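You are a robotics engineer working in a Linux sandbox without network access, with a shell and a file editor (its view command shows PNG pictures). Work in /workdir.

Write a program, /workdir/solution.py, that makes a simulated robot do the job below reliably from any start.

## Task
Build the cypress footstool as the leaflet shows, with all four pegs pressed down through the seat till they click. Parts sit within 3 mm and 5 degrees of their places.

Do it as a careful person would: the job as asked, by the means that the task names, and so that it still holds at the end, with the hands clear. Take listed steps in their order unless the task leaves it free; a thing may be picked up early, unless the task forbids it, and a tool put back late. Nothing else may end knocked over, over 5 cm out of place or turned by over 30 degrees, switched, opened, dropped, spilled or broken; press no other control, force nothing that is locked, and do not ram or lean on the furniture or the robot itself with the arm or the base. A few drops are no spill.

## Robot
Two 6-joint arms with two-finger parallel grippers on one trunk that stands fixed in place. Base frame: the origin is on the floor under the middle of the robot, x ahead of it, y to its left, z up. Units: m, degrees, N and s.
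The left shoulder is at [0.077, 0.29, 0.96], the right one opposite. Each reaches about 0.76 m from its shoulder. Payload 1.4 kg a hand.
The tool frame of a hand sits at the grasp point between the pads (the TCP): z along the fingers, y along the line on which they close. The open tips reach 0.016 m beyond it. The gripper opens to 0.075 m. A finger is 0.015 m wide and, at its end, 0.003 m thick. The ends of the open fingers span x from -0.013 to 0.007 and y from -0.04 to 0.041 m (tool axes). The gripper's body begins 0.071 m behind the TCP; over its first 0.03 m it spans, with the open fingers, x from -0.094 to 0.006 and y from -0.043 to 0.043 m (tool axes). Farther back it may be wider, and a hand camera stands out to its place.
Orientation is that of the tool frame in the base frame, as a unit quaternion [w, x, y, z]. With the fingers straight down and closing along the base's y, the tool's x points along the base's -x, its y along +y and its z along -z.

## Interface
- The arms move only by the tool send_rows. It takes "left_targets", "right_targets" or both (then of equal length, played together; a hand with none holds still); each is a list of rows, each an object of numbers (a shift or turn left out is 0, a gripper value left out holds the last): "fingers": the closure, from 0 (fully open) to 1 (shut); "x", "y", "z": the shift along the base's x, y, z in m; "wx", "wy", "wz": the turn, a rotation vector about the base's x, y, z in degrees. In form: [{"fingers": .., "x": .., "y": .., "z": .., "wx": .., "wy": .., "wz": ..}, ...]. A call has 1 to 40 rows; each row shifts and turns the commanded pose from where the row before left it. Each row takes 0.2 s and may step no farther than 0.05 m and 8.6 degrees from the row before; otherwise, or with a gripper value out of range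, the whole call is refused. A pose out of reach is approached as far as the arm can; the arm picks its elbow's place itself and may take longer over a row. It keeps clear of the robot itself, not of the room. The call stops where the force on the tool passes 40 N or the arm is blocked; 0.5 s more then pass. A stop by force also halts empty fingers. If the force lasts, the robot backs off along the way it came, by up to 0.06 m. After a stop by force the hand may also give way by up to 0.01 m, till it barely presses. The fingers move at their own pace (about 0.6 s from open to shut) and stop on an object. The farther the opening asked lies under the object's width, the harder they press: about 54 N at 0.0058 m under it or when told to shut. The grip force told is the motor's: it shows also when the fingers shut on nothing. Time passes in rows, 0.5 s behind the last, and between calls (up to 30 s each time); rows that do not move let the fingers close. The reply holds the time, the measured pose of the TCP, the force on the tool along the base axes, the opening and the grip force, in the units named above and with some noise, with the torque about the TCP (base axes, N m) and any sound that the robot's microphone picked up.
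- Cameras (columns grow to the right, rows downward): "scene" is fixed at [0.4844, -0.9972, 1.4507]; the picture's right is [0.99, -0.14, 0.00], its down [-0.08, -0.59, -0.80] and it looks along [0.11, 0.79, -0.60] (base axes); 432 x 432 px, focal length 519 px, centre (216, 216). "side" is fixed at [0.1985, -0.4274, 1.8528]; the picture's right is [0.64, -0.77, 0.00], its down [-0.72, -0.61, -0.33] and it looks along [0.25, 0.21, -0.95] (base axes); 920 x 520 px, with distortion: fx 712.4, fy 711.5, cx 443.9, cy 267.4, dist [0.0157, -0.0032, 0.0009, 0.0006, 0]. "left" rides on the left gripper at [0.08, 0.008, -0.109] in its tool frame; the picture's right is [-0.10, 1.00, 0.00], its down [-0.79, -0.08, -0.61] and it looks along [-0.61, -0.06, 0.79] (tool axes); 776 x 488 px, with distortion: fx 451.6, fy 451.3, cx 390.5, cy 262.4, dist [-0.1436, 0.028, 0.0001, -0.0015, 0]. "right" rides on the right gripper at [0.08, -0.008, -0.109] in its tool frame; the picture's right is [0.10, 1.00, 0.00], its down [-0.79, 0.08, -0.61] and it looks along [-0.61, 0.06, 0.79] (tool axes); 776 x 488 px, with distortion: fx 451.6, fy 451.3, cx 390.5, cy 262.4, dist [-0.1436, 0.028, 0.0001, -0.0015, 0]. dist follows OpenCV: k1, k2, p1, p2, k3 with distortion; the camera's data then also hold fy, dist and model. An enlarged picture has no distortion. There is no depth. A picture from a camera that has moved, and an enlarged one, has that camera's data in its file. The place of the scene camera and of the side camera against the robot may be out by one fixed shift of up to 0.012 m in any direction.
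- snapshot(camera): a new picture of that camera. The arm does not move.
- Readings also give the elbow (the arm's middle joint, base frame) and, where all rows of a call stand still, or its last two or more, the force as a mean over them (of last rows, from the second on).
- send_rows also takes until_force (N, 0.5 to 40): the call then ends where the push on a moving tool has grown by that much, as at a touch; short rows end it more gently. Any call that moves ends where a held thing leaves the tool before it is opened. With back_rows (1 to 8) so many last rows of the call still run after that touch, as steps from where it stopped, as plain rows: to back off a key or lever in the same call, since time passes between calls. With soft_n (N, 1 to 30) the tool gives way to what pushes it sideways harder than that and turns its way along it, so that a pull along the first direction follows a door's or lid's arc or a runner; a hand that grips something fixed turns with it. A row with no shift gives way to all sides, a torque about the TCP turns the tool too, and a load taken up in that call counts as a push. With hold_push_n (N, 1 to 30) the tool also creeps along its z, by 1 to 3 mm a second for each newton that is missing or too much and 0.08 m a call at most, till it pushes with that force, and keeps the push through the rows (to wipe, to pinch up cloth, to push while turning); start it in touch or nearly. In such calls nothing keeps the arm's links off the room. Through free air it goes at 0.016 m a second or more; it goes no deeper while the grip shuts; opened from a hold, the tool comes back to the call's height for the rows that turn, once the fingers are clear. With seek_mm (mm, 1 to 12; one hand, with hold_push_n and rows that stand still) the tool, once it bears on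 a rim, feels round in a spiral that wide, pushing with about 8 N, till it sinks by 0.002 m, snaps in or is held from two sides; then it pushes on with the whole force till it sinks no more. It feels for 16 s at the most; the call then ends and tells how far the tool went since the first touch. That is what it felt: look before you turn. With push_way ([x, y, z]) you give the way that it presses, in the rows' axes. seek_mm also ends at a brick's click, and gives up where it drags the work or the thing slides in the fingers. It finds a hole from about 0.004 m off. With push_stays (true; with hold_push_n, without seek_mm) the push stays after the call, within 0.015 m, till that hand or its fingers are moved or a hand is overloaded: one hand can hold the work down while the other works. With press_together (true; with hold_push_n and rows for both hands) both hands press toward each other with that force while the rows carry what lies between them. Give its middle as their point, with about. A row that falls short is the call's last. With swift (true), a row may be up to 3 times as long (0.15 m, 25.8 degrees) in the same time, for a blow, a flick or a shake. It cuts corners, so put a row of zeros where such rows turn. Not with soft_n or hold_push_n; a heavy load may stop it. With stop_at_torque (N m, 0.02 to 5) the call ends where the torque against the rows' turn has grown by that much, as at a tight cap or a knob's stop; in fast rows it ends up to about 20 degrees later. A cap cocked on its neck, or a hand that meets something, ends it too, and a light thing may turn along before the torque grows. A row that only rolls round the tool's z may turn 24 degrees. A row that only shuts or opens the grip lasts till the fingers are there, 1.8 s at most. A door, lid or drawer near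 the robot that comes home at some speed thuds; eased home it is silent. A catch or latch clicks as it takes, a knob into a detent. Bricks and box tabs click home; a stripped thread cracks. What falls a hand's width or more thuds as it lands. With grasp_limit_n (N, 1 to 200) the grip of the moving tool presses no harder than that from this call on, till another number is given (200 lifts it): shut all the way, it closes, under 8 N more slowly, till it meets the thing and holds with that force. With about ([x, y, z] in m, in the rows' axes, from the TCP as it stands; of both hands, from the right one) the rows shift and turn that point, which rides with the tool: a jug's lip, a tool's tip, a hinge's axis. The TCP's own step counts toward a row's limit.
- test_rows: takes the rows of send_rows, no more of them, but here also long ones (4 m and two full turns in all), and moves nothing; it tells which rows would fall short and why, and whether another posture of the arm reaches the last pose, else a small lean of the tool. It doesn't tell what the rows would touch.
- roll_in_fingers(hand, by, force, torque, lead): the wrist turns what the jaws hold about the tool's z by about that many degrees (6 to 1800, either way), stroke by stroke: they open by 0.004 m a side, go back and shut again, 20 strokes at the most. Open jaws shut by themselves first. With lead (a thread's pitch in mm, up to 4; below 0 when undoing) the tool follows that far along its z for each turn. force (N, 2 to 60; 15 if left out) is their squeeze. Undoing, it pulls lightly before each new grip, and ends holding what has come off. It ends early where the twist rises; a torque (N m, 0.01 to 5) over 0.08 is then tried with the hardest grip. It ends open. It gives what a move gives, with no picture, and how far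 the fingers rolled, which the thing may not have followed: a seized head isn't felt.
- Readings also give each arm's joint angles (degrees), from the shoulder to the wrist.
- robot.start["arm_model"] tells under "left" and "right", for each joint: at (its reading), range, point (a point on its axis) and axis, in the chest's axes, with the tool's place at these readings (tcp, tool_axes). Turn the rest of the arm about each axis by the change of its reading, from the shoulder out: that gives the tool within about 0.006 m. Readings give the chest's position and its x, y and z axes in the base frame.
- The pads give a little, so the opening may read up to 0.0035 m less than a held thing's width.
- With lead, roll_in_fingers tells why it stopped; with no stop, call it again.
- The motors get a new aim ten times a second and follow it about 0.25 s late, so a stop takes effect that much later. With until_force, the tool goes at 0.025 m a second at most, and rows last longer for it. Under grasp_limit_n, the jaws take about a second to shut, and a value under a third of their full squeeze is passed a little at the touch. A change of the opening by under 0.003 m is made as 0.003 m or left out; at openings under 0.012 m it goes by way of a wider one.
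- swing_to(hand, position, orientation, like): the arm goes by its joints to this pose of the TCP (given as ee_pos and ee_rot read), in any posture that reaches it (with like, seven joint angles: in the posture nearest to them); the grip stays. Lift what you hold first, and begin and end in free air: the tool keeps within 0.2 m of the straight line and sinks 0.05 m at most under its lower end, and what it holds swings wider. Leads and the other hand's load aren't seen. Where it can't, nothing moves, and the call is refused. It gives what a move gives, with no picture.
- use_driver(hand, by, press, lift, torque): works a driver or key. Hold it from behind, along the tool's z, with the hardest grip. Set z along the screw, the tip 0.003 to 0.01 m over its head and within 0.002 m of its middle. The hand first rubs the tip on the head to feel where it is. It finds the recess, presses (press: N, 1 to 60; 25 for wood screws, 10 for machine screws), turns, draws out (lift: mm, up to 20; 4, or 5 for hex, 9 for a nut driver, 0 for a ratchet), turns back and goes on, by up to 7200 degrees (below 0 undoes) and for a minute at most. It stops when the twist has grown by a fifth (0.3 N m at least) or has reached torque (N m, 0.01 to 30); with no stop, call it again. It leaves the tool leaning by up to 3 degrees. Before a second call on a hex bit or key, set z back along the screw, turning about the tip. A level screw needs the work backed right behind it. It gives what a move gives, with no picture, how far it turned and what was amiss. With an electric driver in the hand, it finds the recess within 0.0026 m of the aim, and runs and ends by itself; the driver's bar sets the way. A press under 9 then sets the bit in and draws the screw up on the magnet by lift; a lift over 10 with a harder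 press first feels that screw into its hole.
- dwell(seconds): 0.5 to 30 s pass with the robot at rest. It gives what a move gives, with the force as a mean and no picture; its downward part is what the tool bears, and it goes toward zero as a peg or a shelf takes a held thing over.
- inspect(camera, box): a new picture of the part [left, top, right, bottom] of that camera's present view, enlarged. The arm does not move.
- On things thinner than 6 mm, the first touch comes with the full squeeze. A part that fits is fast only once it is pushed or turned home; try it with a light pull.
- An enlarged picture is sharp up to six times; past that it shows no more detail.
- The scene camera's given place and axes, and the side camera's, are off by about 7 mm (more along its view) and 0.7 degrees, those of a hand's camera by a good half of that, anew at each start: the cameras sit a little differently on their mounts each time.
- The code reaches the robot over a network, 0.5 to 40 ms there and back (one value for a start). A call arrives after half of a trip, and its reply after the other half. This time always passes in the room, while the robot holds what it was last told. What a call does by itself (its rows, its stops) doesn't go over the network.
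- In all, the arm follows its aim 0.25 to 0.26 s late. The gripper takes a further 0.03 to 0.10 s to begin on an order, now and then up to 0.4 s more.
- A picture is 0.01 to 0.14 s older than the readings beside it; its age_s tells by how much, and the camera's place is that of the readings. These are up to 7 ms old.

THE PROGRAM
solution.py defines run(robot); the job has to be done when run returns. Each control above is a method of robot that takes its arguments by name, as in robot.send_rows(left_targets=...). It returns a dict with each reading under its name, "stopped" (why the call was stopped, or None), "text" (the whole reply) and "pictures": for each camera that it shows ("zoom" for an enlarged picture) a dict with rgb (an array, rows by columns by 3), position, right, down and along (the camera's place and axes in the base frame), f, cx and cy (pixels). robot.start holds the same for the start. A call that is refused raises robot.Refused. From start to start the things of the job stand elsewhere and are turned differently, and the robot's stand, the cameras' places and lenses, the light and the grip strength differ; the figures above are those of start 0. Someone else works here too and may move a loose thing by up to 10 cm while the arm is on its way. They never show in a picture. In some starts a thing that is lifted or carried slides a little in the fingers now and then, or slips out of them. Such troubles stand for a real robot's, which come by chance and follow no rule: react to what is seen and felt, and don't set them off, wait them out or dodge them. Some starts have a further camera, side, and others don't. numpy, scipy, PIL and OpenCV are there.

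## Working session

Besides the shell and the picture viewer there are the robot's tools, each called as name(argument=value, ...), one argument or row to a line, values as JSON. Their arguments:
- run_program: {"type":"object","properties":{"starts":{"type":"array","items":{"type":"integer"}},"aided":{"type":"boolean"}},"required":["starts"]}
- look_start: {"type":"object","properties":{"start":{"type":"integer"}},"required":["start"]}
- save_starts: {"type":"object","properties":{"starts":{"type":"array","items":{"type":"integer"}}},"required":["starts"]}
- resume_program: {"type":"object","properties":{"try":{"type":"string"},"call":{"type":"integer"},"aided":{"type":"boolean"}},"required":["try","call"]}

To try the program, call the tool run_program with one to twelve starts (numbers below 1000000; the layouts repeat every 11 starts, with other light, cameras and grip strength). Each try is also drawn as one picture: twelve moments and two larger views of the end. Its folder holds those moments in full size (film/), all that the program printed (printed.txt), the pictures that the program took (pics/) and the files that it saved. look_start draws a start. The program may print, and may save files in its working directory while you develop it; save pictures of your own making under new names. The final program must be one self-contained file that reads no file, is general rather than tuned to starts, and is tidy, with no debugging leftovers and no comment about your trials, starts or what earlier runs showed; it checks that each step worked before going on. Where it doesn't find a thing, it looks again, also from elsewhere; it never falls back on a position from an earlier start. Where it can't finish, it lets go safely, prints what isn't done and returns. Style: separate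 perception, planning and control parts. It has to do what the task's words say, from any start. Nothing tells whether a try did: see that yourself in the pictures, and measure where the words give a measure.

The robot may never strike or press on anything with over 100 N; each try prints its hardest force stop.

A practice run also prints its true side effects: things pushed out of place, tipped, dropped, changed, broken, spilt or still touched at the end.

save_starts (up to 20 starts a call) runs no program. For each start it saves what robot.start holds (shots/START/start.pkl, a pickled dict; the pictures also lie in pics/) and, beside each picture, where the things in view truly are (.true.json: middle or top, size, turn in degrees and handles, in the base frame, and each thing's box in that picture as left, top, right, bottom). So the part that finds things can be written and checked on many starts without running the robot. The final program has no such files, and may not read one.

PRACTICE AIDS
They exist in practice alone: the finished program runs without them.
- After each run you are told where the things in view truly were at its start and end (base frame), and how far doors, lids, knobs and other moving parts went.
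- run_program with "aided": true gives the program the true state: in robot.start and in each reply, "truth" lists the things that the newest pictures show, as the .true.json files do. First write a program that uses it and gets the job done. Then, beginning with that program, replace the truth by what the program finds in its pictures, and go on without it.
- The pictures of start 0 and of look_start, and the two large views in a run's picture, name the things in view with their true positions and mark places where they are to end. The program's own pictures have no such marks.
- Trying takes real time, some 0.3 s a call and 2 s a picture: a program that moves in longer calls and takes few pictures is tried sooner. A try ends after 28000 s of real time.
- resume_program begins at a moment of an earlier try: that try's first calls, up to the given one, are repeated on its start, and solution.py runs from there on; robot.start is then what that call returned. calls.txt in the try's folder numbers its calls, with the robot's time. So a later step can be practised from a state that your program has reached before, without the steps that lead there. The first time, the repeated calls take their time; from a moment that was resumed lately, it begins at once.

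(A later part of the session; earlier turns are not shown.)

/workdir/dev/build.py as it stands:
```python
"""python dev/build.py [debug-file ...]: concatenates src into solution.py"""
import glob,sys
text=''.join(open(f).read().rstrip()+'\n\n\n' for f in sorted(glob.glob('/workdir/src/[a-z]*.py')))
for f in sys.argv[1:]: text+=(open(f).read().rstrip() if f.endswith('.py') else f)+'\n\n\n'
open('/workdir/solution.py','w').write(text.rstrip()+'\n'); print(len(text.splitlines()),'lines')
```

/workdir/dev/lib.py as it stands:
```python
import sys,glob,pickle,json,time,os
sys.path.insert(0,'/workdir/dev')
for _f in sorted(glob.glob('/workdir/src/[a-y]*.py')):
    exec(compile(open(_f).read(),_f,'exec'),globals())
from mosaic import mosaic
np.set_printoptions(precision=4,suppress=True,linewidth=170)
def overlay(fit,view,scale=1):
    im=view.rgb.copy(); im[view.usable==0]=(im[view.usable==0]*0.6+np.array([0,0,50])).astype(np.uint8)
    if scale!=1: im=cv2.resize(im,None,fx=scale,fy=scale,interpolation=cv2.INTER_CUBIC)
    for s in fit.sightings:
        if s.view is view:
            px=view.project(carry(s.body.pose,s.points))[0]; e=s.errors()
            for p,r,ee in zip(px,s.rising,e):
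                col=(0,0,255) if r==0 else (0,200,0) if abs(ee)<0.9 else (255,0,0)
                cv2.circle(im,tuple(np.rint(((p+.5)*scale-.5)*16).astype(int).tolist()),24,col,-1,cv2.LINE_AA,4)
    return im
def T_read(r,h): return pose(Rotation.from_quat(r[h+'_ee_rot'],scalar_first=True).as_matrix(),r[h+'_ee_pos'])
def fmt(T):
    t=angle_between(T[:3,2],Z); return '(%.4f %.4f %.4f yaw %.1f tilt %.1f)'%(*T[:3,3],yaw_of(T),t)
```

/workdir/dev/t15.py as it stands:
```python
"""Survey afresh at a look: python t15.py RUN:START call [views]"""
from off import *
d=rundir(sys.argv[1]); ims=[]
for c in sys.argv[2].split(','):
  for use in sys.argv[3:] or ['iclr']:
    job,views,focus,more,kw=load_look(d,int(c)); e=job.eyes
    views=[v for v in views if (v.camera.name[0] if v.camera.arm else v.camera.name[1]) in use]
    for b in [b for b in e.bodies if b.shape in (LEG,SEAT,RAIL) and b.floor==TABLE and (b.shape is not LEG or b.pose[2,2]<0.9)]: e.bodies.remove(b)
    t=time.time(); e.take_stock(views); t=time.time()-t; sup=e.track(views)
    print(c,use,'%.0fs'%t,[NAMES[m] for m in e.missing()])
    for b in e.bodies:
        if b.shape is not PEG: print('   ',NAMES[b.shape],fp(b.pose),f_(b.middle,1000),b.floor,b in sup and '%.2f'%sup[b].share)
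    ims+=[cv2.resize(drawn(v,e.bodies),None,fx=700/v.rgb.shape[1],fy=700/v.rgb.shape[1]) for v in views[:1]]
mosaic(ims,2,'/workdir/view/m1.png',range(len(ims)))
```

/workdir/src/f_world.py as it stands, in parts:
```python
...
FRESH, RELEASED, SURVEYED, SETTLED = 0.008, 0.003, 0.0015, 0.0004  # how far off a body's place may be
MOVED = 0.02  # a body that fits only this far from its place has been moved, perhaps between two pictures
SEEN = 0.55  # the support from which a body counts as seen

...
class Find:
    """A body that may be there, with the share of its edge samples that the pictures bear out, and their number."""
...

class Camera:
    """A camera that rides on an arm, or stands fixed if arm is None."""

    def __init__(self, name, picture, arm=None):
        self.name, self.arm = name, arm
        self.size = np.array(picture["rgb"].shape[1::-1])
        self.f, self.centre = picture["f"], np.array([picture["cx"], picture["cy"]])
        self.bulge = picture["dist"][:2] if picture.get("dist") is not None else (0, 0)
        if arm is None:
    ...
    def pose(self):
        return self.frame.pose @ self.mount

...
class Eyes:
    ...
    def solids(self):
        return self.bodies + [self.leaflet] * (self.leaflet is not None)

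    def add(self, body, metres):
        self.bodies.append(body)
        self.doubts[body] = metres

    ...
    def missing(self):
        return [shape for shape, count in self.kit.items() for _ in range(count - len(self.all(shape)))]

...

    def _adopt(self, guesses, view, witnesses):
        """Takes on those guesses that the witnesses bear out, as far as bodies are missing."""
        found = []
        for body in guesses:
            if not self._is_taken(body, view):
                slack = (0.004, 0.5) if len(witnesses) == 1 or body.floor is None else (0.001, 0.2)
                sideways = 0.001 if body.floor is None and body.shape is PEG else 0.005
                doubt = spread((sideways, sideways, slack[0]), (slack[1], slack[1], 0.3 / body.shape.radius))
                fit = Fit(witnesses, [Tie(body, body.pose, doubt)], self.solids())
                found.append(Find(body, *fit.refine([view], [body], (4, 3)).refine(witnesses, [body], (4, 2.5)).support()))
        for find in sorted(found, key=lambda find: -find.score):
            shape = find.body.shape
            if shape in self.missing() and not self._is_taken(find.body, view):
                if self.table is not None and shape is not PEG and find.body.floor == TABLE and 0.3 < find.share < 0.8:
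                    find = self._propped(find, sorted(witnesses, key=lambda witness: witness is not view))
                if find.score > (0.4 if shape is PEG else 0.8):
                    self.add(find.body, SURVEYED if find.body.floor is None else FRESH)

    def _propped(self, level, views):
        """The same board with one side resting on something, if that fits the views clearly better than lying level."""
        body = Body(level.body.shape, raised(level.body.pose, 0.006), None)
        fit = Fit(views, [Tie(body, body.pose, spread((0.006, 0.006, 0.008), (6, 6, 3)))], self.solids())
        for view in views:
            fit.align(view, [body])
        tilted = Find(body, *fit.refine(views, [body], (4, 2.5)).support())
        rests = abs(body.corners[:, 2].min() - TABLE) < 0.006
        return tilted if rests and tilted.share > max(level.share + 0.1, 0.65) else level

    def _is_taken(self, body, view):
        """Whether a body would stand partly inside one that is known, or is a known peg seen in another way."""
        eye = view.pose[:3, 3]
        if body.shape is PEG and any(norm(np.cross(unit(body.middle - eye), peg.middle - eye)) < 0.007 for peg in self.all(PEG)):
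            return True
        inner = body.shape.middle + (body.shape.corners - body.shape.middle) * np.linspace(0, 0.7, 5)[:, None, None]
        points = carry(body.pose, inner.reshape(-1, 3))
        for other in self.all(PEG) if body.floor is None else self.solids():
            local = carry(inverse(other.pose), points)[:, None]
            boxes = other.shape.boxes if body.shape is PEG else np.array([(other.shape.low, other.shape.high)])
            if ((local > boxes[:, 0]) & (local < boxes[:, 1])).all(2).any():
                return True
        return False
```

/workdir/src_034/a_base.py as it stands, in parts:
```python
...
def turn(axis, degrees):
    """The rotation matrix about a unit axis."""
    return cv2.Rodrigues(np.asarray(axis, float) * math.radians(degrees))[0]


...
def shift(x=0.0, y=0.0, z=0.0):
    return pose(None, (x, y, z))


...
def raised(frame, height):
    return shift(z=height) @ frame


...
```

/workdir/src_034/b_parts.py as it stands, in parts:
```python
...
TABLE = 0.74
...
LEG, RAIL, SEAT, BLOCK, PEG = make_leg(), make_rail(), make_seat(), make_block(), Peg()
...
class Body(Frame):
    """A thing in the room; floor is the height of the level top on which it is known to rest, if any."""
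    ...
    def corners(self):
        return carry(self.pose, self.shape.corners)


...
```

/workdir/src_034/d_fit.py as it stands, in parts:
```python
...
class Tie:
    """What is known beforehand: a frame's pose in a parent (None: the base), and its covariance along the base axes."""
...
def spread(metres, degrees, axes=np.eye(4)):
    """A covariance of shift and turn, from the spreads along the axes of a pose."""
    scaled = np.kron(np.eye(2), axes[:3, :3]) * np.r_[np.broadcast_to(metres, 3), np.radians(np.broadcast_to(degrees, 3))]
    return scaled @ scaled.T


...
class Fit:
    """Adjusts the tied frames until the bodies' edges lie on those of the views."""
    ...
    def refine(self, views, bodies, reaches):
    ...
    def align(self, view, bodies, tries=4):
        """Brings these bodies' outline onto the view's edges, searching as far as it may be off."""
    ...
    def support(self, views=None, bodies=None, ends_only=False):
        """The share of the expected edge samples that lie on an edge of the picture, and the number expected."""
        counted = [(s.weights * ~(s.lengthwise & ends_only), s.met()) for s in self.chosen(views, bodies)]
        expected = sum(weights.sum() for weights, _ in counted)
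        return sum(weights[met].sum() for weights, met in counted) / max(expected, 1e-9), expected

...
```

```bash
cd /workdir && cat src/d_fit.py
```

```text
# ======================================================================================
# Perception, first part: laying the parts' edges over pictures.
# ======================================================================================

GLARE = 0.2  # pixels by which bright faces usually spread over their edges
FEWEST_SAMPLES = 4
GRAZING = 0.42  # the sine of the lowest angle from which a lying peg shows its colour
PEG_RED = 55  # the least redness of a peg; wood and empty holes have less
PALM_SHADE = 0.085  # this near to a hand, a top face need not be bright


@dataclass
class Tie:
    """What is known beforehand: a frame's pose in a parent (None: the base), and its covariance along the base axes."""

    child: Frame
    expected: np.ndarray
    doubt: np.ndarray
    parent: Frame = None

    @cached_property
    def stiffness(self):
        return np.linalg.cholesky(np.linalg.inv(self.doubt)).T


def spread(metres, degrees, axes=np.eye(4)):
    """A covariance of shift and turn, from the spreads along the axes of a pose."""
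    scaled = np.kron(np.eye(2), axes[:3, :3]) * np.r_[np.broadcast_to(metres, 3), np.radians(np.broadcast_to(degrees, 3))]
    return scaled @ scaled.T


def camera_pose(picture):
    axes = np.array([picture["right"], picture["down"], picture["along"]], float).T
    return pose(Rotation.from_matrix(axes).as_matrix(), picture["position"])


class View:
    """A picture without distortion, from a camera that is mounted on a frame."""

    def __init__(self, picture, frame, mount=None):
        self.frame, self.mount = frame, np.eye(4) if mount is None else mount
        self.f = float(picture["f"])
        self.centre = np.array([picture["cx"], picture["cy"]], float) - 0.5
        rgb = np.ascontiguousarray(picture["rgb"])
        valid = np.ones(rgb.shape[:2], np.uint8)
        if picture.get("dist") is not None:
            rgb, valid = self._undistort(picture, rgb, valid)
        self.rgb = rgb
        self.grey = rgb.astype(np.float32).mean(2)
        self.usable = cv2.erode(valid, np.ones((7, 7), np.uint8), borderValue=0)
        self.glare = GLARE
        self.palms = []

    def _undistort(self, picture, rgb, valid):
        size, dist = np.array(rgb.shape[1::-1]), np.array(picture["dist"], float)
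        lens = np.array([[self.f, 0, self.centre[0]], [0, picture["fy"], self.centre[1]], [0, 0, 1]])
        border = size // 10 if dist[0] < -0.05 else 0 * size
        self.centre = self.centre + border
        ideal = np.array([[self.f, 0, self.centre[0]], [0, self.f, self.centre[1]], [0, 0, 1]])
        maps = cv2.initUndistortRectifyMap(lens, dist, None, ideal, (size + 2 * border).tolist(), cv2.CV_32FC1)
        return cv2.remap(rgb, *maps, cv2.INTER_CUBIC, borderMode=cv2.BORDER_REPLICATE), cv2.remap(valid, *maps, cv2.INTER_NEAREST)

    @property
    def pose(self):
        return self.frame.pose @ self.mount

    def project(self, points):
        """Pixels and depths of points in the base frame."""
        local = carry(inverse(self.pose), points)
        return local[..., :2] / np.maximum(local[..., 2:], 1e-3) * self.f + self.centre, local[..., 2]

    def rays(self, pixels):
        flat = (np.asarray(pixels, float) - self.centre) / self.f
        return unit(np.concatenate([flat, np.ones_like(flat[..., :1])], -1)) @ self.pose[:3, :3].T

    def on_level(self, pixels, height):
        """Where the rays of these pixels meet a level plane."""
        rays, eye = self.rays(pixels), self.pose[:3, 3]
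        return eye + rays * (height - eye[2]) / np.minimum(rays[..., 2:], -1e-3)

    def shows(self, pixels):
        u, v = np.rint(pixels).clip(-1, 1e4).astype(int).T
        high, wide = self.usable.shape
        return (u >= 0) & (v >= 0) & (u < wide) & (v < high) & (self.usable[v.clip(0, high - 1), u.clip(0, wide - 1)] > 0)

    def cover(self, corners, margin):
        """Rules out the pixels behind a convex lump, widened by margin (m)."""
        local = carry(inverse(self.pose), corners)
        front, back = local[local[:, 2] >= 0.01], local[local[:, 2] < 0.01]
        if len(front) == 0:
            return
        cuts = [a + (b - a) * (a[2] - 0.01) / (a[2] - b[2]) for a in front for b in back]
        local = np.vstack([front] + cuts)
        ring = np.array([(math.cos(a), math.sin(a), 0) for a in np.arange(8) * np.pi / 4]) * margin
        local = (local[:, None] + ring).reshape(-1, 3)
        pixels = (local[:, :2] / local[:, 2:] * self.f + self.centre).clip(-2e4, 2e4)
        cv2.fillConvexPoly(self.usable, cv2.convexHull(np.rint(pixels).astype(np.int32)), 0)

    @cached_property
    def red(self):
        red, green, _ = cv2.split(cv2.GaussianBlur(self.rgb.astype(np.float32), (0, 0), 0.6))
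        return np.maximum(400 * (red - green) / (red + green + 25), 0)

    @cached_property
    def grey_edges(self):
        return self._edge_maps(self.grey + 25)

    @cached_property
    def red_edges(self):
        return self._edge_maps(cv2.GaussianBlur(self.red, (0, 0), 1.2) + 30)

    def _edge_maps(self, image):
        """For 16 directions, how clearly the image rises that way nearby, at a third of its size."""
        level = np.log(cv2.GaussianBlur(image, (0, 0), 1.2))
        du, dv = cv2.Sobel(level, cv2.CV_32F, 1, 0) / 8, cv2.Sobel(level, cv2.CV_32F, 0, 1) / 8
        size = np.hypot(du, dv) + 1e-6
        strength = np.clip((size - 0.01) / 0.04, 0, 1) * self.usable
        maps = []
        for angle in np.arange(16) * np.pi / 8:
            agreement = np.clip(((du * math.cos(angle) + dv * math.sin(angle)) / size - 0.85) / 0.1, 0, 1)
            maps.append(cv2.GaussianBlur(cv2.dilate(strength * agreement, np.ones((3, 3))), (0, 0), 1.5)[1::3, 1::3])
        return np.array(maps)


@dataclass
class Sighting:
    """The edge samples of one body that one view should show, and where the picture has them."""

    view: View
    body: Body
    points: np.ndarray
    pixels: np.ndarray
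    normals: np.ndarray
    lengthwise: np.ndarray  # which samples would stay on their edge if the body slid along its longest side
    bright_side: np.ndarray
    weights: np.ndarray
    coarseness: float  # pixels within which an edge counts as met
    found: np.ndarray = None
    rising: np.ndarray = None
    scale: float = 1.0  # pixels beyond which an error counts less and less
    pull: float = 1.0

    def errors(self):
        pixels, _ = self.view.project(carry(self.body.pose, self.points))
        return ((self.found - pixels) * self.normals).sum(1) + self.view.glare * self.glaring

    def met(self):
        if self.body.shape is PEG:
            core, _ = self.view.project(carry(self.body.pose, self.points * [0.3, 0.3, 0.9]))
            if np.median(sample(self.view.red, core[None])) < PEG_RED:
                return np.zeros(len(core), bool)
        return (self.rising != 0) & (np.abs(self.errors()) < self.coarseness)

    @property
    def glaring(self):
        return self.rising * (self.body.shape.channel == "grey")


def box_crossings(body, eye, points, margin=0.0):
    """Where the lines from the eye (0) through the points (1) enter and leave the body's boxes."""
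    back = inverse(body.pose)
    eye, points = carry(back, eye), carry(back, points)
    ways = points - eye
    ways = np.where(np.abs(ways) < 1e-9, 1e-9, ways)[:, None]
    first = (body.shape.boxes[:, 0] - margin - eye) / ways
    second = (body.shape.boxes[:, 1] + margin - eye) / ways
    return np.minimum(first, second).max(2), np.maximum(first, second).min(2)


def may_overlap(eye, *pair):
    ways = [body.middle - eye for body in pair]
    sizes = [math.degrees(math.asin(min(1.0, body.shape.radius / norm(way)))) for body, way in zip(pair, ways)]
    return angle_between(*ways) < sum(sizes)


def sight(view, body, others=()):
    """Predicts which of a body's edge samples the view shows, and on which side of each the picture is brighter."""
    shape, rotation, eye = body.shape, body.pose[:3, :3], view.pose[:3, 3]
    if shape is PEG and abs(rotation[2, 2]) < 0.5 and unit(eye - body.middle)[2] < GRAZING:
        return None
    if isinstance(shape, Board):
        own, tangents, inward = shape.points, shape.tangents, None
    else:
        own, tangents, inward = shape.outline(carry(inverse(body.pose), eye))
    points = carry(body.pose, own)
    pixels, depths = view.project(points)
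    index = np.flatnonzero((depths > 0.02) & view.shows(pixels))
    if len(index) < FEWEST_SAMPLES:
        return None
    own, points, pixels = own[index], points[index], pixels[index]
    along = view.project(points + tangents[index] @ rotation.T * 0.001)[0] - pixels
    normals = unit(along[:, ::-1] * [-1, 1])
    if inward is None:
        keep, bright_side, crease = board_faces(view, body, index, points, pixels, normals)
        for palm in view.palms:
            bright_side[np.linalg.norm(points - palm, axis=1) < PALM_SHADE] = 0
    else:
        bright_side = np.sign(((view.project(points + inward[index] @ rotation.T * 0.1)[0] - pixels) * normals).sum(1))
        keep = crease = np.ones(len(index), bool)
    weights = np.minimum(1, np.linalg.norm(along, axis=1) * SAMPLE_STEP * 1000 / 6)
    for other in others:
        if other is not body and may_overlap(eye, body, other):
            enter, leave = box_crossings(other, eye, points, 0.001)
            crossed = (enter < leave) & (leave > 0)
            keep = keep & ~(crossed & (enter < 1)).any(1)
            bright_side[crossed.any(1) & ~crease] = 0
            weights[crossed.any(1) & ~crease] *= other.shape.plainness
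    if keep.sum() < FEWEST_SAMPLES:
        return None
    coarseness = max(0.9, shape.fidelity * view.f / np.median(depths[index]))
    lengthwise = np.abs(tangents[index, shape.high[:2].argmax()]) > 0.9
    return Sighting(view, body, *(column[keep] for column in (own, pixels, normals, lengthwise, bright_side, weights)), coarseness)


def board_faces(view, body, index, points, pixels, normals):
    """Which samples are in plain sight, on which side they have a top face, and which show both their faces."""
    rotation, eye = body.pose[:3, :3], view.pose[:3, 3]
    faces = body.shape.normals[index] @ rotation.T
    across = view.project(points[:, None] + body.shape.across[index] @ rotation.T * 0.1)[0] - pixels[:, None]
    widths = (across * normals[:, None]).sum(2) * 10
    shown = ((faces * (eye - points)[:, None]).sum(2) > 0) & (np.abs(widths) > 0.7)
    enter, leave = box_crossings(body, eye, points)
    buried = (np.minimum(leave, 1) - enter).max(1, initial=0) * np.linalg.norm(points - eye, axis=1) > 0.004
    keep = shown.any(1) & ~(shown & (np.abs(widths) < 3)).any(1) & ~buried
    return keep, (np.sign(widths) * (shown & (faces[..., 2] > 0.8))).sum(1), shown.all(1)


def sample(image, pixels):
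    """Reads an image at a table of pixel places."""
    pixels = pixels.astype(np.float32)
    return cv2.remap(image, pixels[..., 0], pixels[..., 1], cv2.INTER_LINEAR, borderMode=cv2.BORDER_REPLICATE)


def find_edges(sighting, reach):
    """Looks up to reach pixels to both sides of each sample for the picture's edge."""
    step = max(0.5, reach / 12)
    half = int(reach / step) + 4
    offsets = np.arange(-half, half + 1) * step
    normals = sighting.normals
    line = sighting.pixels[:, None] + offsets[:, None] * normals[:, None]
    sideways = (normals[:, ::-1] * [1, -1])[:, None]
    image = getattr(sighting.view, sighting.body.shape.channel)
    profile = sum(sample(image, line + k * sideways) for k in (-1.2, 0, 1.2)) / 3
    taps = [0.25, 0.45, 0.3] if step < 0.8 else [0.7, 0.3, 0.0]
    size = profile.shape[1]
    pairs = [(profile[:, 3 + k:size - 3 + k], profile[:, 3 - k:size - 3 - k]) for k in (1, 2, 3)]
    slope = sum(tap * (ahead - behind) for tap, (ahead, behind) in zip(taps, pairs))
    side = sighting.bright_side[:, None]
    height = np.where(side == 0, np.abs(slope), side * slope)
    contrast = height[:, 1:-1] / (profile[:, 4:-4] + 40)
    peak = (height[:, 1:-1] >= height[:, :-2]) & (height[:, 1:-1] > height[:, 2:]) & (contrast > sighting.body.shape.faintest)
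    score = np.where(peak, np.minimum(contrast, 0.3) * np.exp(-(offsets[4:-4] / reach) ** 2), 0)
    rows, best = np.arange(len(score)), score.argmax(1)
    left, middle, right = (height[rows, best + k] for k in range(3))
    fine = np.clip(0.5 * (left - right) / np.minimum(left - 2 * middle + right, -1e-6), -0.5, 0.5)
    sighting.found = sighting.pixels + (offsets[4 + best] + fine * step)[:, None] * normals
    sighting.rising = np.sign(slope[rows, best + 1]) * ((score[rows, best] > 0) & sighting.view.shows(sighting.found))
    return sighting


class Fit:
    """Adjusts the tied frames until the bodies' edges lie on those of the views."""

    def __init__(self, views, ties, solids=()):
        self.views, self.ties, self.solids = views, ties, solids
        self.slots = {bond.child: slice(6 * k, 6 * k + 6) for k, bond in enumerate(ties)}
        self.size = 6 * len(ties) + len(views)
        self.sightings = {}
        self.step()

    def predict(self, views, bodies):
        sightings = [sight(view, body, self.solids) for view in views for body in bodies]
        return [s for s in sightings if s is not None]

    def chosen(self, views=None, bodies=None):
        return [s for s in self.sightings.values() if s.view in (views or self.views) and (bodies is None or s.body in bodies)]

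    def drop(self, views, bodies):
        for s in self.chosen(views, bodies):
            del self.sightings[s.view, s.body]

    def refine(self, views, bodies, reaches):
        for reach in reaches:
            self.drop(views, bodies)
            fresh = [find_edges(s, reach * max(1.0, s.coarseness / 1.2)) for s in self.predict(views, bodies)]
            self.sightings.update({(s.view, s.body): s for s in fresh})
            for share in (0.5, 0.25, 0.2):
                for s in fresh:
                    s.scale = max(reach * share, 0.6 * s.coarseness)
                self.step()
        return self

    def align(self, view, bodies, tries=4):
        """Brings these bodies' outline onto the view's edges, searching as far as it may be off."""
        self.drop([view], bodies)
        self.step()
        sightings = self.predict([view], bodies)
        if not sightings:
            return
        slopes = np.vstack([self._edge_slopes(s) for s in sightings])
        reach = min(80.0, 3 * math.sqrt(np.percentile((slopes @ self.covariance * slopes).sum(1), 90)))
        if reach < 4:
            self.refine([view], bodies, (5, 3))
            return
        start, outcomes = self.state(), []
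        pull = math.sqrt(max(1.0, 300 / len(slopes)))
        for warp in likely_warps(view, sightings, reach + 6, tries) or [np.copy]:
            self.restore(start)
            for s in sightings:
                s.found, s.rising, s.scale, s.pull = warp(s.pixels), np.ones(len(s.points)), 15.0, pull
                self.sightings[view, s.body] = s
            self.step()
            self.step()
            self.refine([view], bodies, (10, 5, 3) if reach > 12 else (5, 3))
            outcomes.append((self.merit(), self.state()))
            if self.support([view], bodies)[0] > 0.8:
                break
        self.restore(max(outcomes, key=lambda outcome: outcome[0])[1])

    def state(self):
        return [frame.pose for frame in self.slots], [view.glare for view in self.views], dict(self.sightings), self.covariance

    def restore(self, state):
        poses, glares, sightings, self.covariance = state
        self.sightings = dict(sightings)
        for frame, where in zip(self.slots, poses):
            frame.pose = where
        for view, glare in zip(self.views, glares):
            view.glare = glare

    def support(self, views=None, bodies=None, ends_only=False):
        """The share of the expected edge samples that lie on an edge of the picture, and the number expected."""
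        counted = [(s.weights * ~(s.lengthwise & ends_only), s.met()) for s in self.chosen(views, bodies)]
        expected = sum(weights.sum() for weights, _ in counted)
        return sum(weights[met].sum() for weights, met in counted) / max(expected, 1e-9), expected

    def merit(self):
        share, expected = self.support()
        return expected * share ** 2 - 0.5 * sum(norm(self._tie_terms(bond)[0]) ** 2 for bond in self.ties)

    def doubt(self, frame):
        return self.covariance[self.slots[frame], self.slots[frame]]

    def _tie_terms(self, bond):
        wanted = bond.expected if bond.parent is None else bond.parent.pose @ bond.expected
        step, spin = difference(wanted, bond.child.pose)
        slopes = np.zeros((6, self.size))
        slopes[:, self.slots[bond.child]] = bond.stiffness
        if bond.parent in self.slots:
            slopes[:, self.slots[bond.parent]] = -bond.stiffness @ lever(wanted[:3, 3] - bond.parent.pose[:3, 3])
        return -bond.stiffness @ np.r_[step, np.radians(spin)], slopes

    def _edge_slopes(self, s):
        view, eye = s.view, s.view.pose
        points = carry(s.body.pose, s.points)
        local = carry(inverse(eye), points)
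        depth = np.maximum(local[:, 2:], 0.01)
        way = np.c_[s.normals, -(s.normals * local[:, :2] / depth).sum(1)] @ eye[:3, :3].T * view.f / depth
        slopes = np.zeros((len(points), self.size))
        for frame, sign in ((s.body, 1), (view.frame, -1)):
            if frame in self.slots:
                slopes[:, self.slots[frame]] += sign * np.c_[way, np.cross(points - frame.pose[:3, 3], way)]
        return slopes

    def _edge_terms(self, s):
        slopes, errors = self._edge_slopes(s), s.errors()
        slopes[:, 6 * len(self.ties) + self.views.index(s.view)] = -s.glaring
        trust = s.pull * np.sqrt(s.weights * np.abs(s.rising)) / (1 + (errors / (1.5 * s.scale)) ** 2) / max(s.scale, 0.7)
        return errors * trust, slopes * trust[:, None]

    def step(self):
        terms = [self._tie_terms(bond) for bond in self.ties] + [self._edge_terms(s) for s in self.sightings.values()]
        glares = np.eye(self.size)[6 * len(self.ties):] / 0.12
        terms.append((np.array([(GLARE - view.glare) / 0.12 for view in self.views]), glares))
        errors, slopes = np.concatenate([term[0] for term in terms]), np.vstack([term[1] for term in terms])
        self.covariance = np.linalg.inv(slopes.T @ slopes)
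        change = self.covariance @ (slopes.T @ errors)
        for frame, slot in self.slots.items():
            step, spin = change[slot][:3], change[slot][3:]
            frame.pose = pose(cv2.Rodrigues(spin)[0] @ frame.pose[:3, :3], frame.pose[:3, 3] + step)
        for view, more in zip(self.views, change[6 * len(self.ties):]):
            view.glare += more


def lever(arm):
    """How a frame's small shift and turn move and turn a point at this arm from its origin."""
    return np.block([[np.eye(3), -skew(arm)], [np.zeros((3, 3)), np.eye(3)]])


def likely_warps(view, sightings, reach, count):
    """The shifts, turns and scalings of the predicted outline that meet the most edges in the picture."""
    sightings = [s for s in sightings if s.body.shape.channel == "grey"] or sightings
    pixels, normals, sides = (np.concatenate([getattr(s, name) for s in sightings]) for name in ("pixels", "normals", "bright_side"))
    chosen = np.unique(np.linspace(0, len(pixels) - 1, 160).astype(int))
    pixels, normals, sides = pixels[chosen], normals[chosen], sides[chosen]
    span, centre = int(reach / 3) + 1, pixels.mean(0)
    maps = getattr(view, sightings[0].body.shape.channel + "_edges")
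    maps = np.pad(maps, ((0, 0), (span, span), (span, span)), constant_values=0.2)
    windows = np.lib.stride_tricks.sliding_window_view(maps, (2 * span + 1, 2 * span + 1), axis=(1, 2))
    nearness = np.add.outer(*[np.linspace(-1, 1, 2 * span + 1) ** 2] * 2)
    share = min(1.0, reach / 40)
    found = []
    for degrees in np.array([0, -2.5, 2.5, -5, 5]) * share:
        for scale in 1 + np.array([0, -0.04, 0.04]) * share:
            matrix = scale * turn(Z, degrees)[:2, :2]
            u, v = np.rint(((pixels - centre) @ matrix.T + centre - 1) / 3).astype(int).T
            u, v = u.clip(0, windows.shape[2] - 1), v.clip(0, windows.shape[1] - 1)
            way = np.rint((np.arctan2(normals[:, 1], normals[:, 0]) + math.radians(degrees)) * 8 / np.pi).astype(int)
            ahead, behind = windows[way % 16, v, u], windows[(way + 8) % 16, v, u]
            score = np.maximum(ahead * (sides >= 0)[:, None, None], behind * (sides <= 0)[:, None, None]).mean(0)
            score = (score - 0.03 * nearness).astype(np.float32)
            for dv, du in np.argwhere((score == cv2.dilate(score, np.ones((5, 5)))) & (score > 0.6 * score.max())):
                found.append((score[dv, du], matrix, 3.0 * (np.array([du, dv]) - span)))
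    best = []
    for _, matrix, offset in sorted(found, key=lambda entry: -entry[0]):
        if len(best) < count and all(norm(offset - other) > 7 for _, other in best):
            best.append((matrix, offset))
    return [lambda p, matrix=matrix, offset=offset: (p - centre) @ matrix.T + centre + offset for matrix, offset in best]
```

```bash
cd /workdir/dev && export OMP_NUM_THREADS=1 && (cd .. && python dev/build.py dev/debug.py LAST_TROUBLE=14 LAST_CALL=1200 >/dev/null) && sed -n 1,60p off.py && python t15.py 38:209 27 iclr c l r
```

```text
"""Offline access to a run's checkpoints and pictures."""
from lib import *
def run(robot): pass
exec(compile(open('/workdir/dev/debug.py').read(),'debug.py','exec'),globals())
if not os.environ.get("SAY"): say=lambda *a: None
def pic(d,call):
    files=sorted((f for f in glob.glob(f'{d}/pics/*.json') if 'true' not in f and not f.split('/')[-1].startswith('000')),key=lambda f:int(f.split('/')[-1].split('_')[0]))
    calls=[int(l.split()[0]) for l in open(d+'/calls.txt') if l.split()[-1] in('snapshot','inspect')]
    f=files[calls.index(call)-len(calls)]; p=json.load(open(f)); p['rgb']=cv2.imread(f[:-5]+'.png')[:,:,::-1].copy(); p['call']=call; return p
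def rundir(s): 
    a,b=s.split(':'); return '/workdir/runs/%03d_start%s'%(int(a),b)
def looks(d): return sorted(int(f.split('look')[-1][:-4]) for f in glob.glob(d+'/ck/look*.pkl'))
def load_look(d,call):
    job,(vs,focus,more,kw)=load_state(f'{d}/ck/look{call}.pkl',None); Dbg.job=job; Dbg.call=call
    return job,[job.eyes.view(c,pic(d,k)) for c,k in vs],focus,more,kw
def drawn(view,bodies,width=None):
    im=view.rgb.copy(); im[view.usable==0]=(im[view.usable==0]*0.6+np.array([0,0,50])).astype(np.uint8)
    for b in bodies:
        s=sight(view,b,bodies)
        if s is None: continue
        find_edges(s,3*max(1,s.coarseness/1.2)); e=s.errors()
        for p,r,ee in zip(s.pixels,s.rising,e):
            col=(0,0,255) if r==0 else (0,220,0) if abs(ee)<s.coarseness else (255,0,0)
            cv2.circle(im,tuple(np.rint(p*16).astype(int).tolist()),30,col,-1,cv2.LINE_AA,4)
    return im if width is None else cv2.resize(im,None,fx=width/im.shape[1],fy=width/im.shape[1],interpolation=cv2.INTER_AREA)
if __name__=='__main__':
    d=rundir(sys.argv[1]); ims=[]; labels=[]
    for c in sys.argv[2:]:
        job,views,focus,more,kw=load_look(d,int(c)); job.eyes.track(views,focus,*more,**kw)
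        for v in views:
            im=drawn(v,job.eyes.bodies); k=min(int(os.environ.get('W',640))/im.shape[1],int(os.environ.get('W',640))*0.63/im.shape[0])
            ims.append(cv2.resize(im,None,fx=k,fy=k,interpolation=cv2.INTER_AREA)); labels.append('%s %s'%(v.call,v.camera.name))
    mosaic(ims,int(os.environ.get('C',2)),'/workdir/view/m1.png',labels)
27 iclr 17s ['rail']
    leg [511.5 -155.1 740.0] y81.5 t0.0 [511.5 -155.1 806.0] 0.74 0.95
    leg [443.3 -443.5 740.0] y129.1 t0.0 [443.3 -443.4 806.0] 0.74 0.93
    block [379.3 3.5 740.0] y90.0 t0.0 [379.3 3.5 750.0] 0.74 0.96
    seat [516.4 32.6 739.9] y97.1 t0.0 [516.4 32.6 750.9] 0.74 0.99
27 c 1s []
    leg [511.5 -155.0 740.0] y81.4 t0.0 [511.5 -155.0 806.0] 0.74 0.92
    leg [443.4 -443.4 740.0] y129.2 t0.0 [443.4 -443.4 806.0] 0.74 0.98
    block [379.3 3.4 740.0] y90.0 t0.0 [379.3 3.4 750.0] 0.74 0.95
    seat [516.8 31.8 740.0] y97.1 t0.0 [516.8 31.8 751.0] 0.74 1.00
    rail [369.5 -281.0 740.0] y3.9 t0.0 [369.5 -281.0 762.3] 0.74 0.67
27 l 4s ['rail']
    leg [511.3 -155.1 740.0] y81.5 t0.0 [511.3 -155.1 806.0] 0.74 0.93
    leg [443.5 -443.5 740.0] y129.1 t0.0 [443.5 -443.5 806.0] 0.74 0.66
    block [379.2 3.8 740.0] y90.0 t0.0 [379.2 3.8 750.0] 0.74 0.93
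    seat [516.1 33.0 740.0] y97.1 t0.0 [516.1 33.0 751.0] 0.74 0.99
27 r 4s ['rail']
    leg [511.6 -155.2 740.0] y81.5 t0.0 [511.6 -155.1 806.0] 0.74 0.95
    leg [443.3 -443.6 740.0] y129.1 t0.0 [443.3 -443.6 806.0] 0.74 0.92
    block [379.3 3.4 740.0] y90.0 t0.0 [379.3 3.4 750.0] 0.74 0.97
    seat [516.4 32.2 740.0] y97.0 t0.0 [516.4 32.2 751.0] 0.74 0.98
```

View /workdir/view/m1.png

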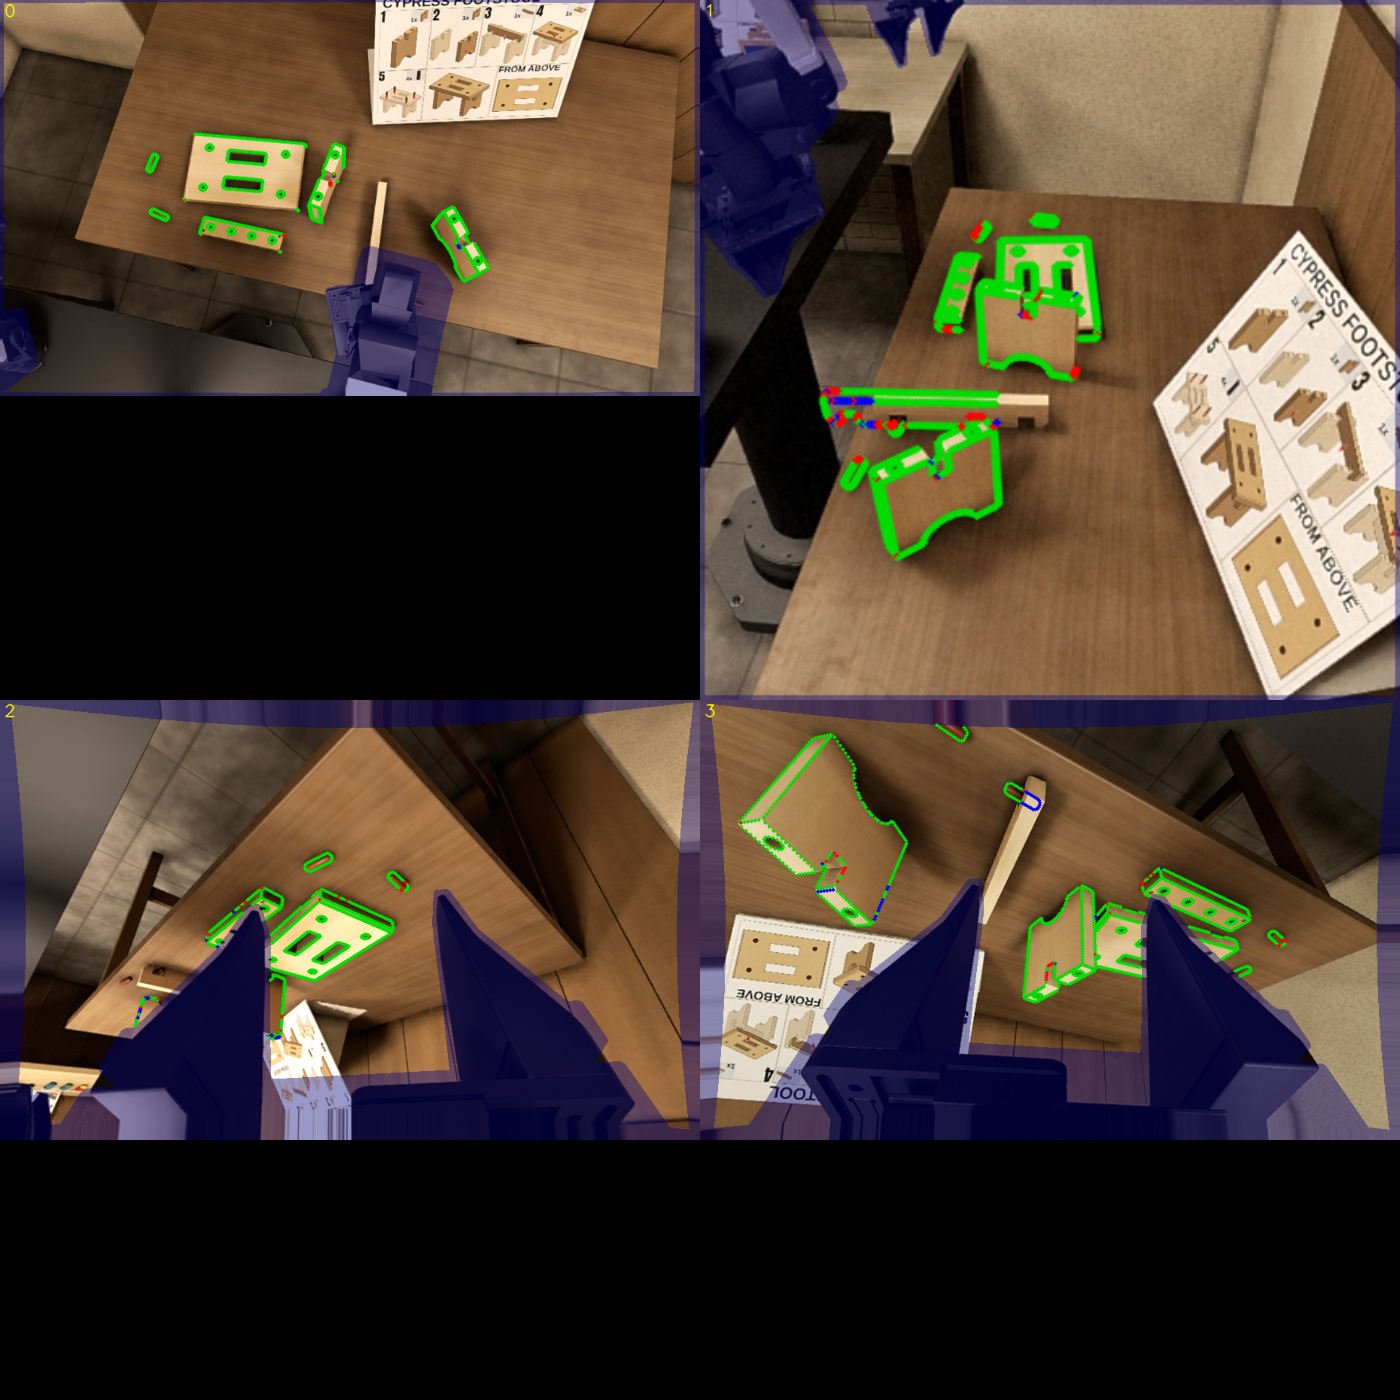

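```bash
cd /workdir && for r in 038_start202 038_start200 034_start141; do echo $r; W=150 dev/log.sh $r | grep -E "TROUBLE|SCEN|look [0-9]+ i?clr" | awk '!s[$1 $2]++' | head -12; done; grep -n "def levelled" -A12 src/*.py; grep -n "def on_table" -A6 src/*.py; grep -n "^def between\|^def turn\|^def raised\|^def shift\|^def pose" -A6 src/a_base.py; grep -n "class Body" -B12 -A22 src/b_parts.py
```

```text
038_start202
 look 6 iclr 1.7s S 0.96/298 L 0.92/319 L 0.90/252 B 0.91/217 R 0.94/198 tool l[-11.4 -5.6 0.9] 3.5 s[16 15 15] r[-7.9 -3.2 1.9] 2.7 s[16 15 15]
SCEN leg/flat [599.4 7.3 752.0] y123.9 t18.0
!! TROUBLE at 127 the leg slipped out of the fingers < transfer put_down staged
 look 134 iclr 2.3s S 0.89/366 L 0.93/270 B 0.96/288 R 0.93/186 P 0.08/35 P 1.00/31 P 0.98/44 P 0.00/35 tool r[-0.8 1.6 0.7] 0.5 s[3 2 3]
 look 197 iclr 3.0s S 0.83/337 L 0.94/224 B 0.97/164 R 0.94/185 P 0.96/51 P 0.98/45 L 0.24/219 tool r[0.2 0.4 0.4] 0.5 s[3 2 3]
 look 243 iclr 5.3s S 0.82/338 L 0.95/224 B 0.94/145 R 0.94/181 P 0.96/51 P 0.98/44 L 0.28/226 tool l[-0.5 -0.4 0.2] 0.2 s[3 3 3]
 look 289 iclr 6.6s S 0.84/357 L 0.94/238 B 0.96/159 R 0.94/194 P 0.98/51 P 0.96/46 L 0.26/207 tool l[0.7 0.9 -0.1] 0.4 s[3 3 3]
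 look 305 iclr 5.3s S 0.82/321 L 0.94/283 B 0.94/144 R 0.87/210 P 0.96/51 P 0.89/41 L 0.29/281 tool l[-1.6 -1.0 1.5] 0.1 s[3 2 3] r[-0.1 0.5 -0.3] 0.4
038_start200
 look 6 iclr 1.7s S 0.98/473 L 0.95/113 L 0.92/191 B 0.92/265 R 0.96/136 tool l[-6.4 -5.0 -2.5] 3.8 s[16 13 14] r[-11.9 -20.0 5.7] 4.4 s[15 17 15]
SCEN seat/peg [539.6 235.3 768.0] y86.3 t0.0
!! TROUBLE at 167 the seat slipped out of the fingers < transfer fit_in staged
 look 174 iclr 1.2s B 0.96/256 R 0.94/121 P 0.95/39 P 0.94/36 P 0.00/26 P 0.98/36 tool l[2.3 0.1 0.2] 0.8 s[3 3 3] r[0.2 -0.5 0.5] 0.3 s[2 3 3]
 look 221 iclr 1.7s B 0.96/257 R 0.92/122 P 1.00/39 P 0.96/36 P 0.97/36 S 0.61/429 tool l[0.5 -0.4 -0.1] 0.8 s[3 3 3] r[0.4 -0.6 0.9] 0.2 s[3 3 3]
 look 268 iclr 2.0s B 0.96/256 R 0.95/122 P 0.98/39 P 0.97/36 P 0.97/36 S 0.61/429 tool r[-0.4 -0.4 0.2] 0.2 s[3 3 3]
 look 282 iclr 2.6s B 0.95/256 R 0.92/122 P 0.99/39 P 0.95/36 P 0.97/36 S 0.62/428 P 0.30/23 tool l[1.1 -0.6 -0.5] 0.6 s[3 3 3] r[-0.3 -0.5 0.1] 0.1 s
 look 299 iclr 1.9s B 0.94/257 R 0.94/119 P 0.95/38 P 0.92/36 P 0.98/37 S 0.61/428 tool r[-0.2 -0.4 0.5] 0.2 s[3 3 3]
034_start141
src/b_parts.py:210:def levelled(shape, where, floor=TABLE):
src/b_parts.py-211-    """The nearest pose in which a shape rests on a level top."""
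src/b_parts.py-212-    axes = where[:3, :3].T
src/b_parts.py-213-    if shape is PEG and not on_end(where):
src/b_parts.py-214-        return lying_peg(where[0, 3], where[1, 3], heading(axes[2]), floor)
src/b_parts.py-215-    up = axes[np.abs(axes[:, 2]).argmax()]
src/b_parts.py-216-    rotation = aligning(up * np.sign(up[2]), Z) @ where[:3, :3]
src/b_parts.py-217-    lowest = (shape.corners @ rotation.T)[:, 2].min()
src/b_parts.py-218-    return pose(rotation, (where[0, 3], where[1, 3], floor - lowest))
src/b_parts.py-219-
src/b_parts.py-220-
src/b_parts.py-221-def lying_peg(x, y, facing, floor=TABLE):
src/b_parts.py-222-    return upright(x, y, floor + PEG_THICK / 2, facing) @ pose(turn(Y, 90))
src/b_parts.py:206:def on_table(shape, where):
src/b_parts.py-207-    return carry(where, shape.corners)[:, 2].min() < TABLE + 0.01
src/b_parts.py-208-
src/b_parts.py-209-
src/b_parts.py-210-def levelled(shape, where, floor=TABLE):
src/b_parts.py-211-    """The nearest pose in which a shape rests on a level top."""
src/b_parts.py-212-    axes = where[:3, :3].T
22:def turn(axis, degrees):
23-    """The rotation matrix about a unit axis."""
24-    return cv2.Rodrigues(np.asarray(axis, float) * math.radians(degrees))[0]
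25-
26-
27:def pose(rotation=None, position=(0, 0, 0)):
28-    result = np.eye(4)
29-    if rotation is not None:
30-        result[:3, :3] = rotation
31-    result[:3, 3] = position
32-    return result
33-
--
35:def shift(x=0.0, y=0.0, z=0.0):
36-    return pose(None, (x, y, z))
37-
38-
39-def upright(x, y, z, yaw):
40-    return pose(turn(Z, yaw), (x, y, z))
41-
--
43:def raised(frame, height):
44-    return shift(z=height) @ frame
45-
46-
47-def inverse(frame):
48-    return pose(frame[:3, :3].T, -frame[:3, :3].T @ frame[:3, 3])
49-
--
81:def between(start, end, share):
82-    step, spin = difference(start, end)
83-    return pose(turn(spin, share) @ start[:3, :3], start[:3, 3] + share * step)
84-
85-
86-def norm(vector):
87-    return float(np.linalg.norm(vector))
174-# The places of the parts in the stool.
175-HALF_TURN = pose(turn(Z, 180))
176-LEG_PLACES = [shift(x=side * LEG_SPAN / 2) for side in (-1, 1)]
177-RAIL_PLACE = shift(z=LEG_HIGH - LEG_NOTCH_DEEP - RAIL_NOTCH_DEEP)
178-SEAT_PLACE = shift(z=LEG_HIGH - GROOVE_DEEP)
179-HOLE_PLACES = [SEAT_PLACE @ shift(*hole) for hole in seat_holes()]
180-PEG_LOOSE = 0.0225  # how deep a peg drops into its hole by itself
181-
182-STOOL = joined([(LEG, place) for place in LEG_PLACES] + [(RAIL, RAIL_PLACE), (SEAT, SEAT_PLACE)])
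183-NAMES = {LEG: "leg", RAIL: "rail", SEAT: "seat", BLOCK: "block", PEG: "peg", STOOL: "stool"}
184-
185-
186:class Body(Frame):
187-    """A thing in the room; floor is the height of the level top on which it is known to rest, if any."""
188-
189-    def __init__(self, shape, where, floor=TABLE):
190-        super().__init__(where)
191-        self.shape, self.floor = shape, floor
192-
193-    @property
194-    def middle(self):
195-        return carry(self.pose, self.shape.middle)
196-
197-    @property
198-    def corners(self):
199-        return carry(self.pose, self.shape.corners)
200-
201-
202-def on_end(where):
203-    return abs(where[2, 2]) > 0.8
204-
205-
206-def on_table(shape, where):
207-    return carry(where, shape.corners)[:, 2].min() < TABLE + 0.01
208-grep: /workdir/runs/034_start141/log.txt: No such file or directory
```

```bash
cd /workdir && cp -r src src_038 && dev/ed <<'E'
cut('f_','    def _adopt(self, guesses, view, witnesses):','    def _is_taken(self, body, view):','''    def _adopt(self, guesses, view, witnesses):
        """Takes on those guesses that the witnesses bear out, as far as bodies are missing."""
        found = []
        for body in guesses:
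            if not self._is_taken(body, view, 0.2 if self._may_be_propped(body) else 0.7):
                slack = (0.004, 0.5) if len(witnesses) == 1 or body.floor is None else (0.001, 0.2)
                sideways = 0.001 if body.floor is None and body.shape is PEG else 0.005
                doubt = spread((sideways, sideways, slack[0]), (slack[1], slack[1], 0.3 / body.shape.radius))
                fit = Fit(witnesses, [Tie(body, body.pose, doubt)], self.solids())
                found.append(Find(body, *fit.refine([view], [body], (4, 3)).refine(witnesses, [body], (4, 2.5)).support()))
        for find in sorted(found, key=lambda find: -find.score):
            shape = find.body.shape
            if shape in self.missing() and not self._is_taken(find.body, view, 0.2):
                if self._may_be_propped(find.body) and 0.25 < find.share < 0.8:
                    find = self._propped(find, sorted(witnesses, key=lambda witness: witness is not view))
                if find.score > (0.4 if shape is PEG else 0.8) and not self._is_taken(find.body, view, 0.7):
                    self.add(find.body, SURVEYED if find.body.floor is None else FRESH)

    def _may_be_propped(self, body):
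        return self.table is not None and body.shape is not PEG and body.floor == TABLE

    def _propped(self, level, views):
        """The same board with one side resting on something, if that fits the views clearly better than lying level."""
        finds = [level]
        for where in tilts(level.body):
            body = Body(level.body.shape, where, None)
            fit = Fit(views, [Tie(body, where, spread((0.006, 0.006, 0.005), (4, 4, 3)))], self.solids())
            for view in views:
                fit.align(view, [body], 2)
            tilted = Find(body, *fit.refine(views, [body], (4, 2.5)).support())
            if abs(body.corners[:, 2].min() - TABLE) < 0.006 and tilted.share > max(level.share + 0.1, 0.65):
                finds.append(tilted)
        return max(finds, key=lambda find: find.score)

''')
sub('f_','''    def _is_taken(self, body, view):
        """Whether a body would stand partly inside one that is known, or is a known peg seen in another way."""''','''    def _is_taken(self, body, view, core):
        """Whether this share of a body, around its middle, would be partly inside a known one, or it is a known peg seen in another way."""''')
sub('f_','np.linspace(0, 0.7, 5)[:, None, None]','np.linspace(0, core, 5)[:, None, None]')
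sub('f_','''class Camera:''','''def tilts(board):
    """The poses that a board on the table would have with one or another of its sides propped up."""
    for axis in board.pose[:3, :3].T:
        span = np.ptp(board.corners @ axis)
        for way in (axis, -axis) if abs(axis[2]) < 0.5 and span > 0.05 else ():
            where = shift(*board.middle) @ pose(turn(np.cross(way, Z), math.degrees(PROP / span))) @ shift(*-board.middle) @ board.pose
            yield raised(where, PROP / 2)


class Camera:''')
sub('f_','''SEEN = 0.55 ''','''PROP = 0.018  # about how high one side of a board lies if it has landed on a peg or on another board
SEEN = 0.55 ''')
E
python dev/build.py dev/debug.py LAST_TROUBLE=14 LAST_CALL=1200 >/dev/null; cd dev; export OMP_NUM_THREADS=1; (python t15.py 38:209 27 iclr clr | grep -v "block" > /tmp/a.txt; python t15.py 38:202 134 iclr clr >> /tmp/a.txt) & python t15.py 38:200 174 iclr clr; wait; cat /tmp/a.txt
```

```text
174 iclr 5s ['peg']
    leg [497.3 -108.9 740.0] y90.4 t0.0 [497.3 -108.9 806.0] 0.74 0.91
    leg [496.0 60.9 740.0] y90.4 t0.0 [496.0 60.9 806.0] 0.74 0.90
    block [421.6 244.0 740.0] y90.1 t0.0 [421.6 244.0 750.0] 0.74 0.95
    rail [497.4 -24.4 822.8] y90.5 t0.5 [497.3 -24.4 845.0] None 0.90
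    seat [544.5 236.1 740.0] y85.3 t0.0 [544.5 236.1 751.0] 0.74 0.60
174 clr 6s []
    leg [497.4 -108.8 740.0] y90.4 t0.0 [497.4 -108.8 806.0] 0.74 0.91
    leg [496.0 61.0 740.0] y90.5 t0.0 [496.0 61.0 806.0] 0.74 0.92
    block [421.7 244.1 740.0] y90.1 t0.0 [421.7 244.1 750.0] 0.74 0.95
    rail [497.4 -24.6 822.8] y90.5 t0.5 [497.2 -24.6 845.1] None 0.90
    seat [541.7 234.6 746.1] y84.3 t2.9 [541.8 235.2 757.1] None 0.99
27 iclr 20s ['rail']
    leg [511.5 -155.1 740.0] y81.5 t0.0 [511.5 -155.1 806.0] 0.74 0.95
    leg [443.3 -443.5 740.0] y129.1 t0.0 [443.3 -443.4 806.0] 0.74 0.93
    seat [516.4 32.6 739.9] y97.1 t0.0 [516.4 32.6 750.9] 0.74 0.99
27 clr 15s ['rail']
    leg [511.5 -155.0 740.0] y81.5 t0.0 [511.5 -155.0 806.0] 0.74 0.94
    leg [443.4 -443.5 740.0] y129.1 t0.0 [443.4 -443.4 806.0] 0.74 0.93
    seat [516.4 32.6 739.9] y97.1 t0.0 [516.4 32.6 750.9] 0.74 0.99
134 iclr 13s []
    leg [455.9 -403.8 740.0] y87.1 t0.0 [455.9 -403.8 806.0] 0.74 0.93
    block [417.8 146.0 740.0] y90.2 t0.0 [417.8 146.0 750.0] 0.74 0.96
    seat [579.7 229.9 740.0] y68.2 t0.0 [579.7 229.9 751.0] 0.74 0.97
    rail [479.0 -148.4 740.0] y19.6 t0.0 [479.0 -148.4 762.2] 0.74 0.92
    leg [576.8 14.6 760.0] y68.0 t84.0 [543.0 70.9 766.9] None 0.95
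134 clr 11s []
    leg [455.8 -403.8 740.0] y87.1 t0.0 [455.8 -403.8 806.0] 0.74 0.92
    block [417.7 145.9 740.0] y90.2 t0.0 [417.7 145.9 750.0] 0.74 0.95
    seat [579.6 229.7 740.0] y68.2 t0.0 [579.6 229.7 751.0] 0.74 0.96
    rail [479.0 -148.5 740.0] y19.6 t0.0 [479.0 -148.5 762.2] 0.74 0.92
    leg [508.7 127.5 773.9] y67.9 t95.9 [542.5 71.2 767.1] None 0.65
```

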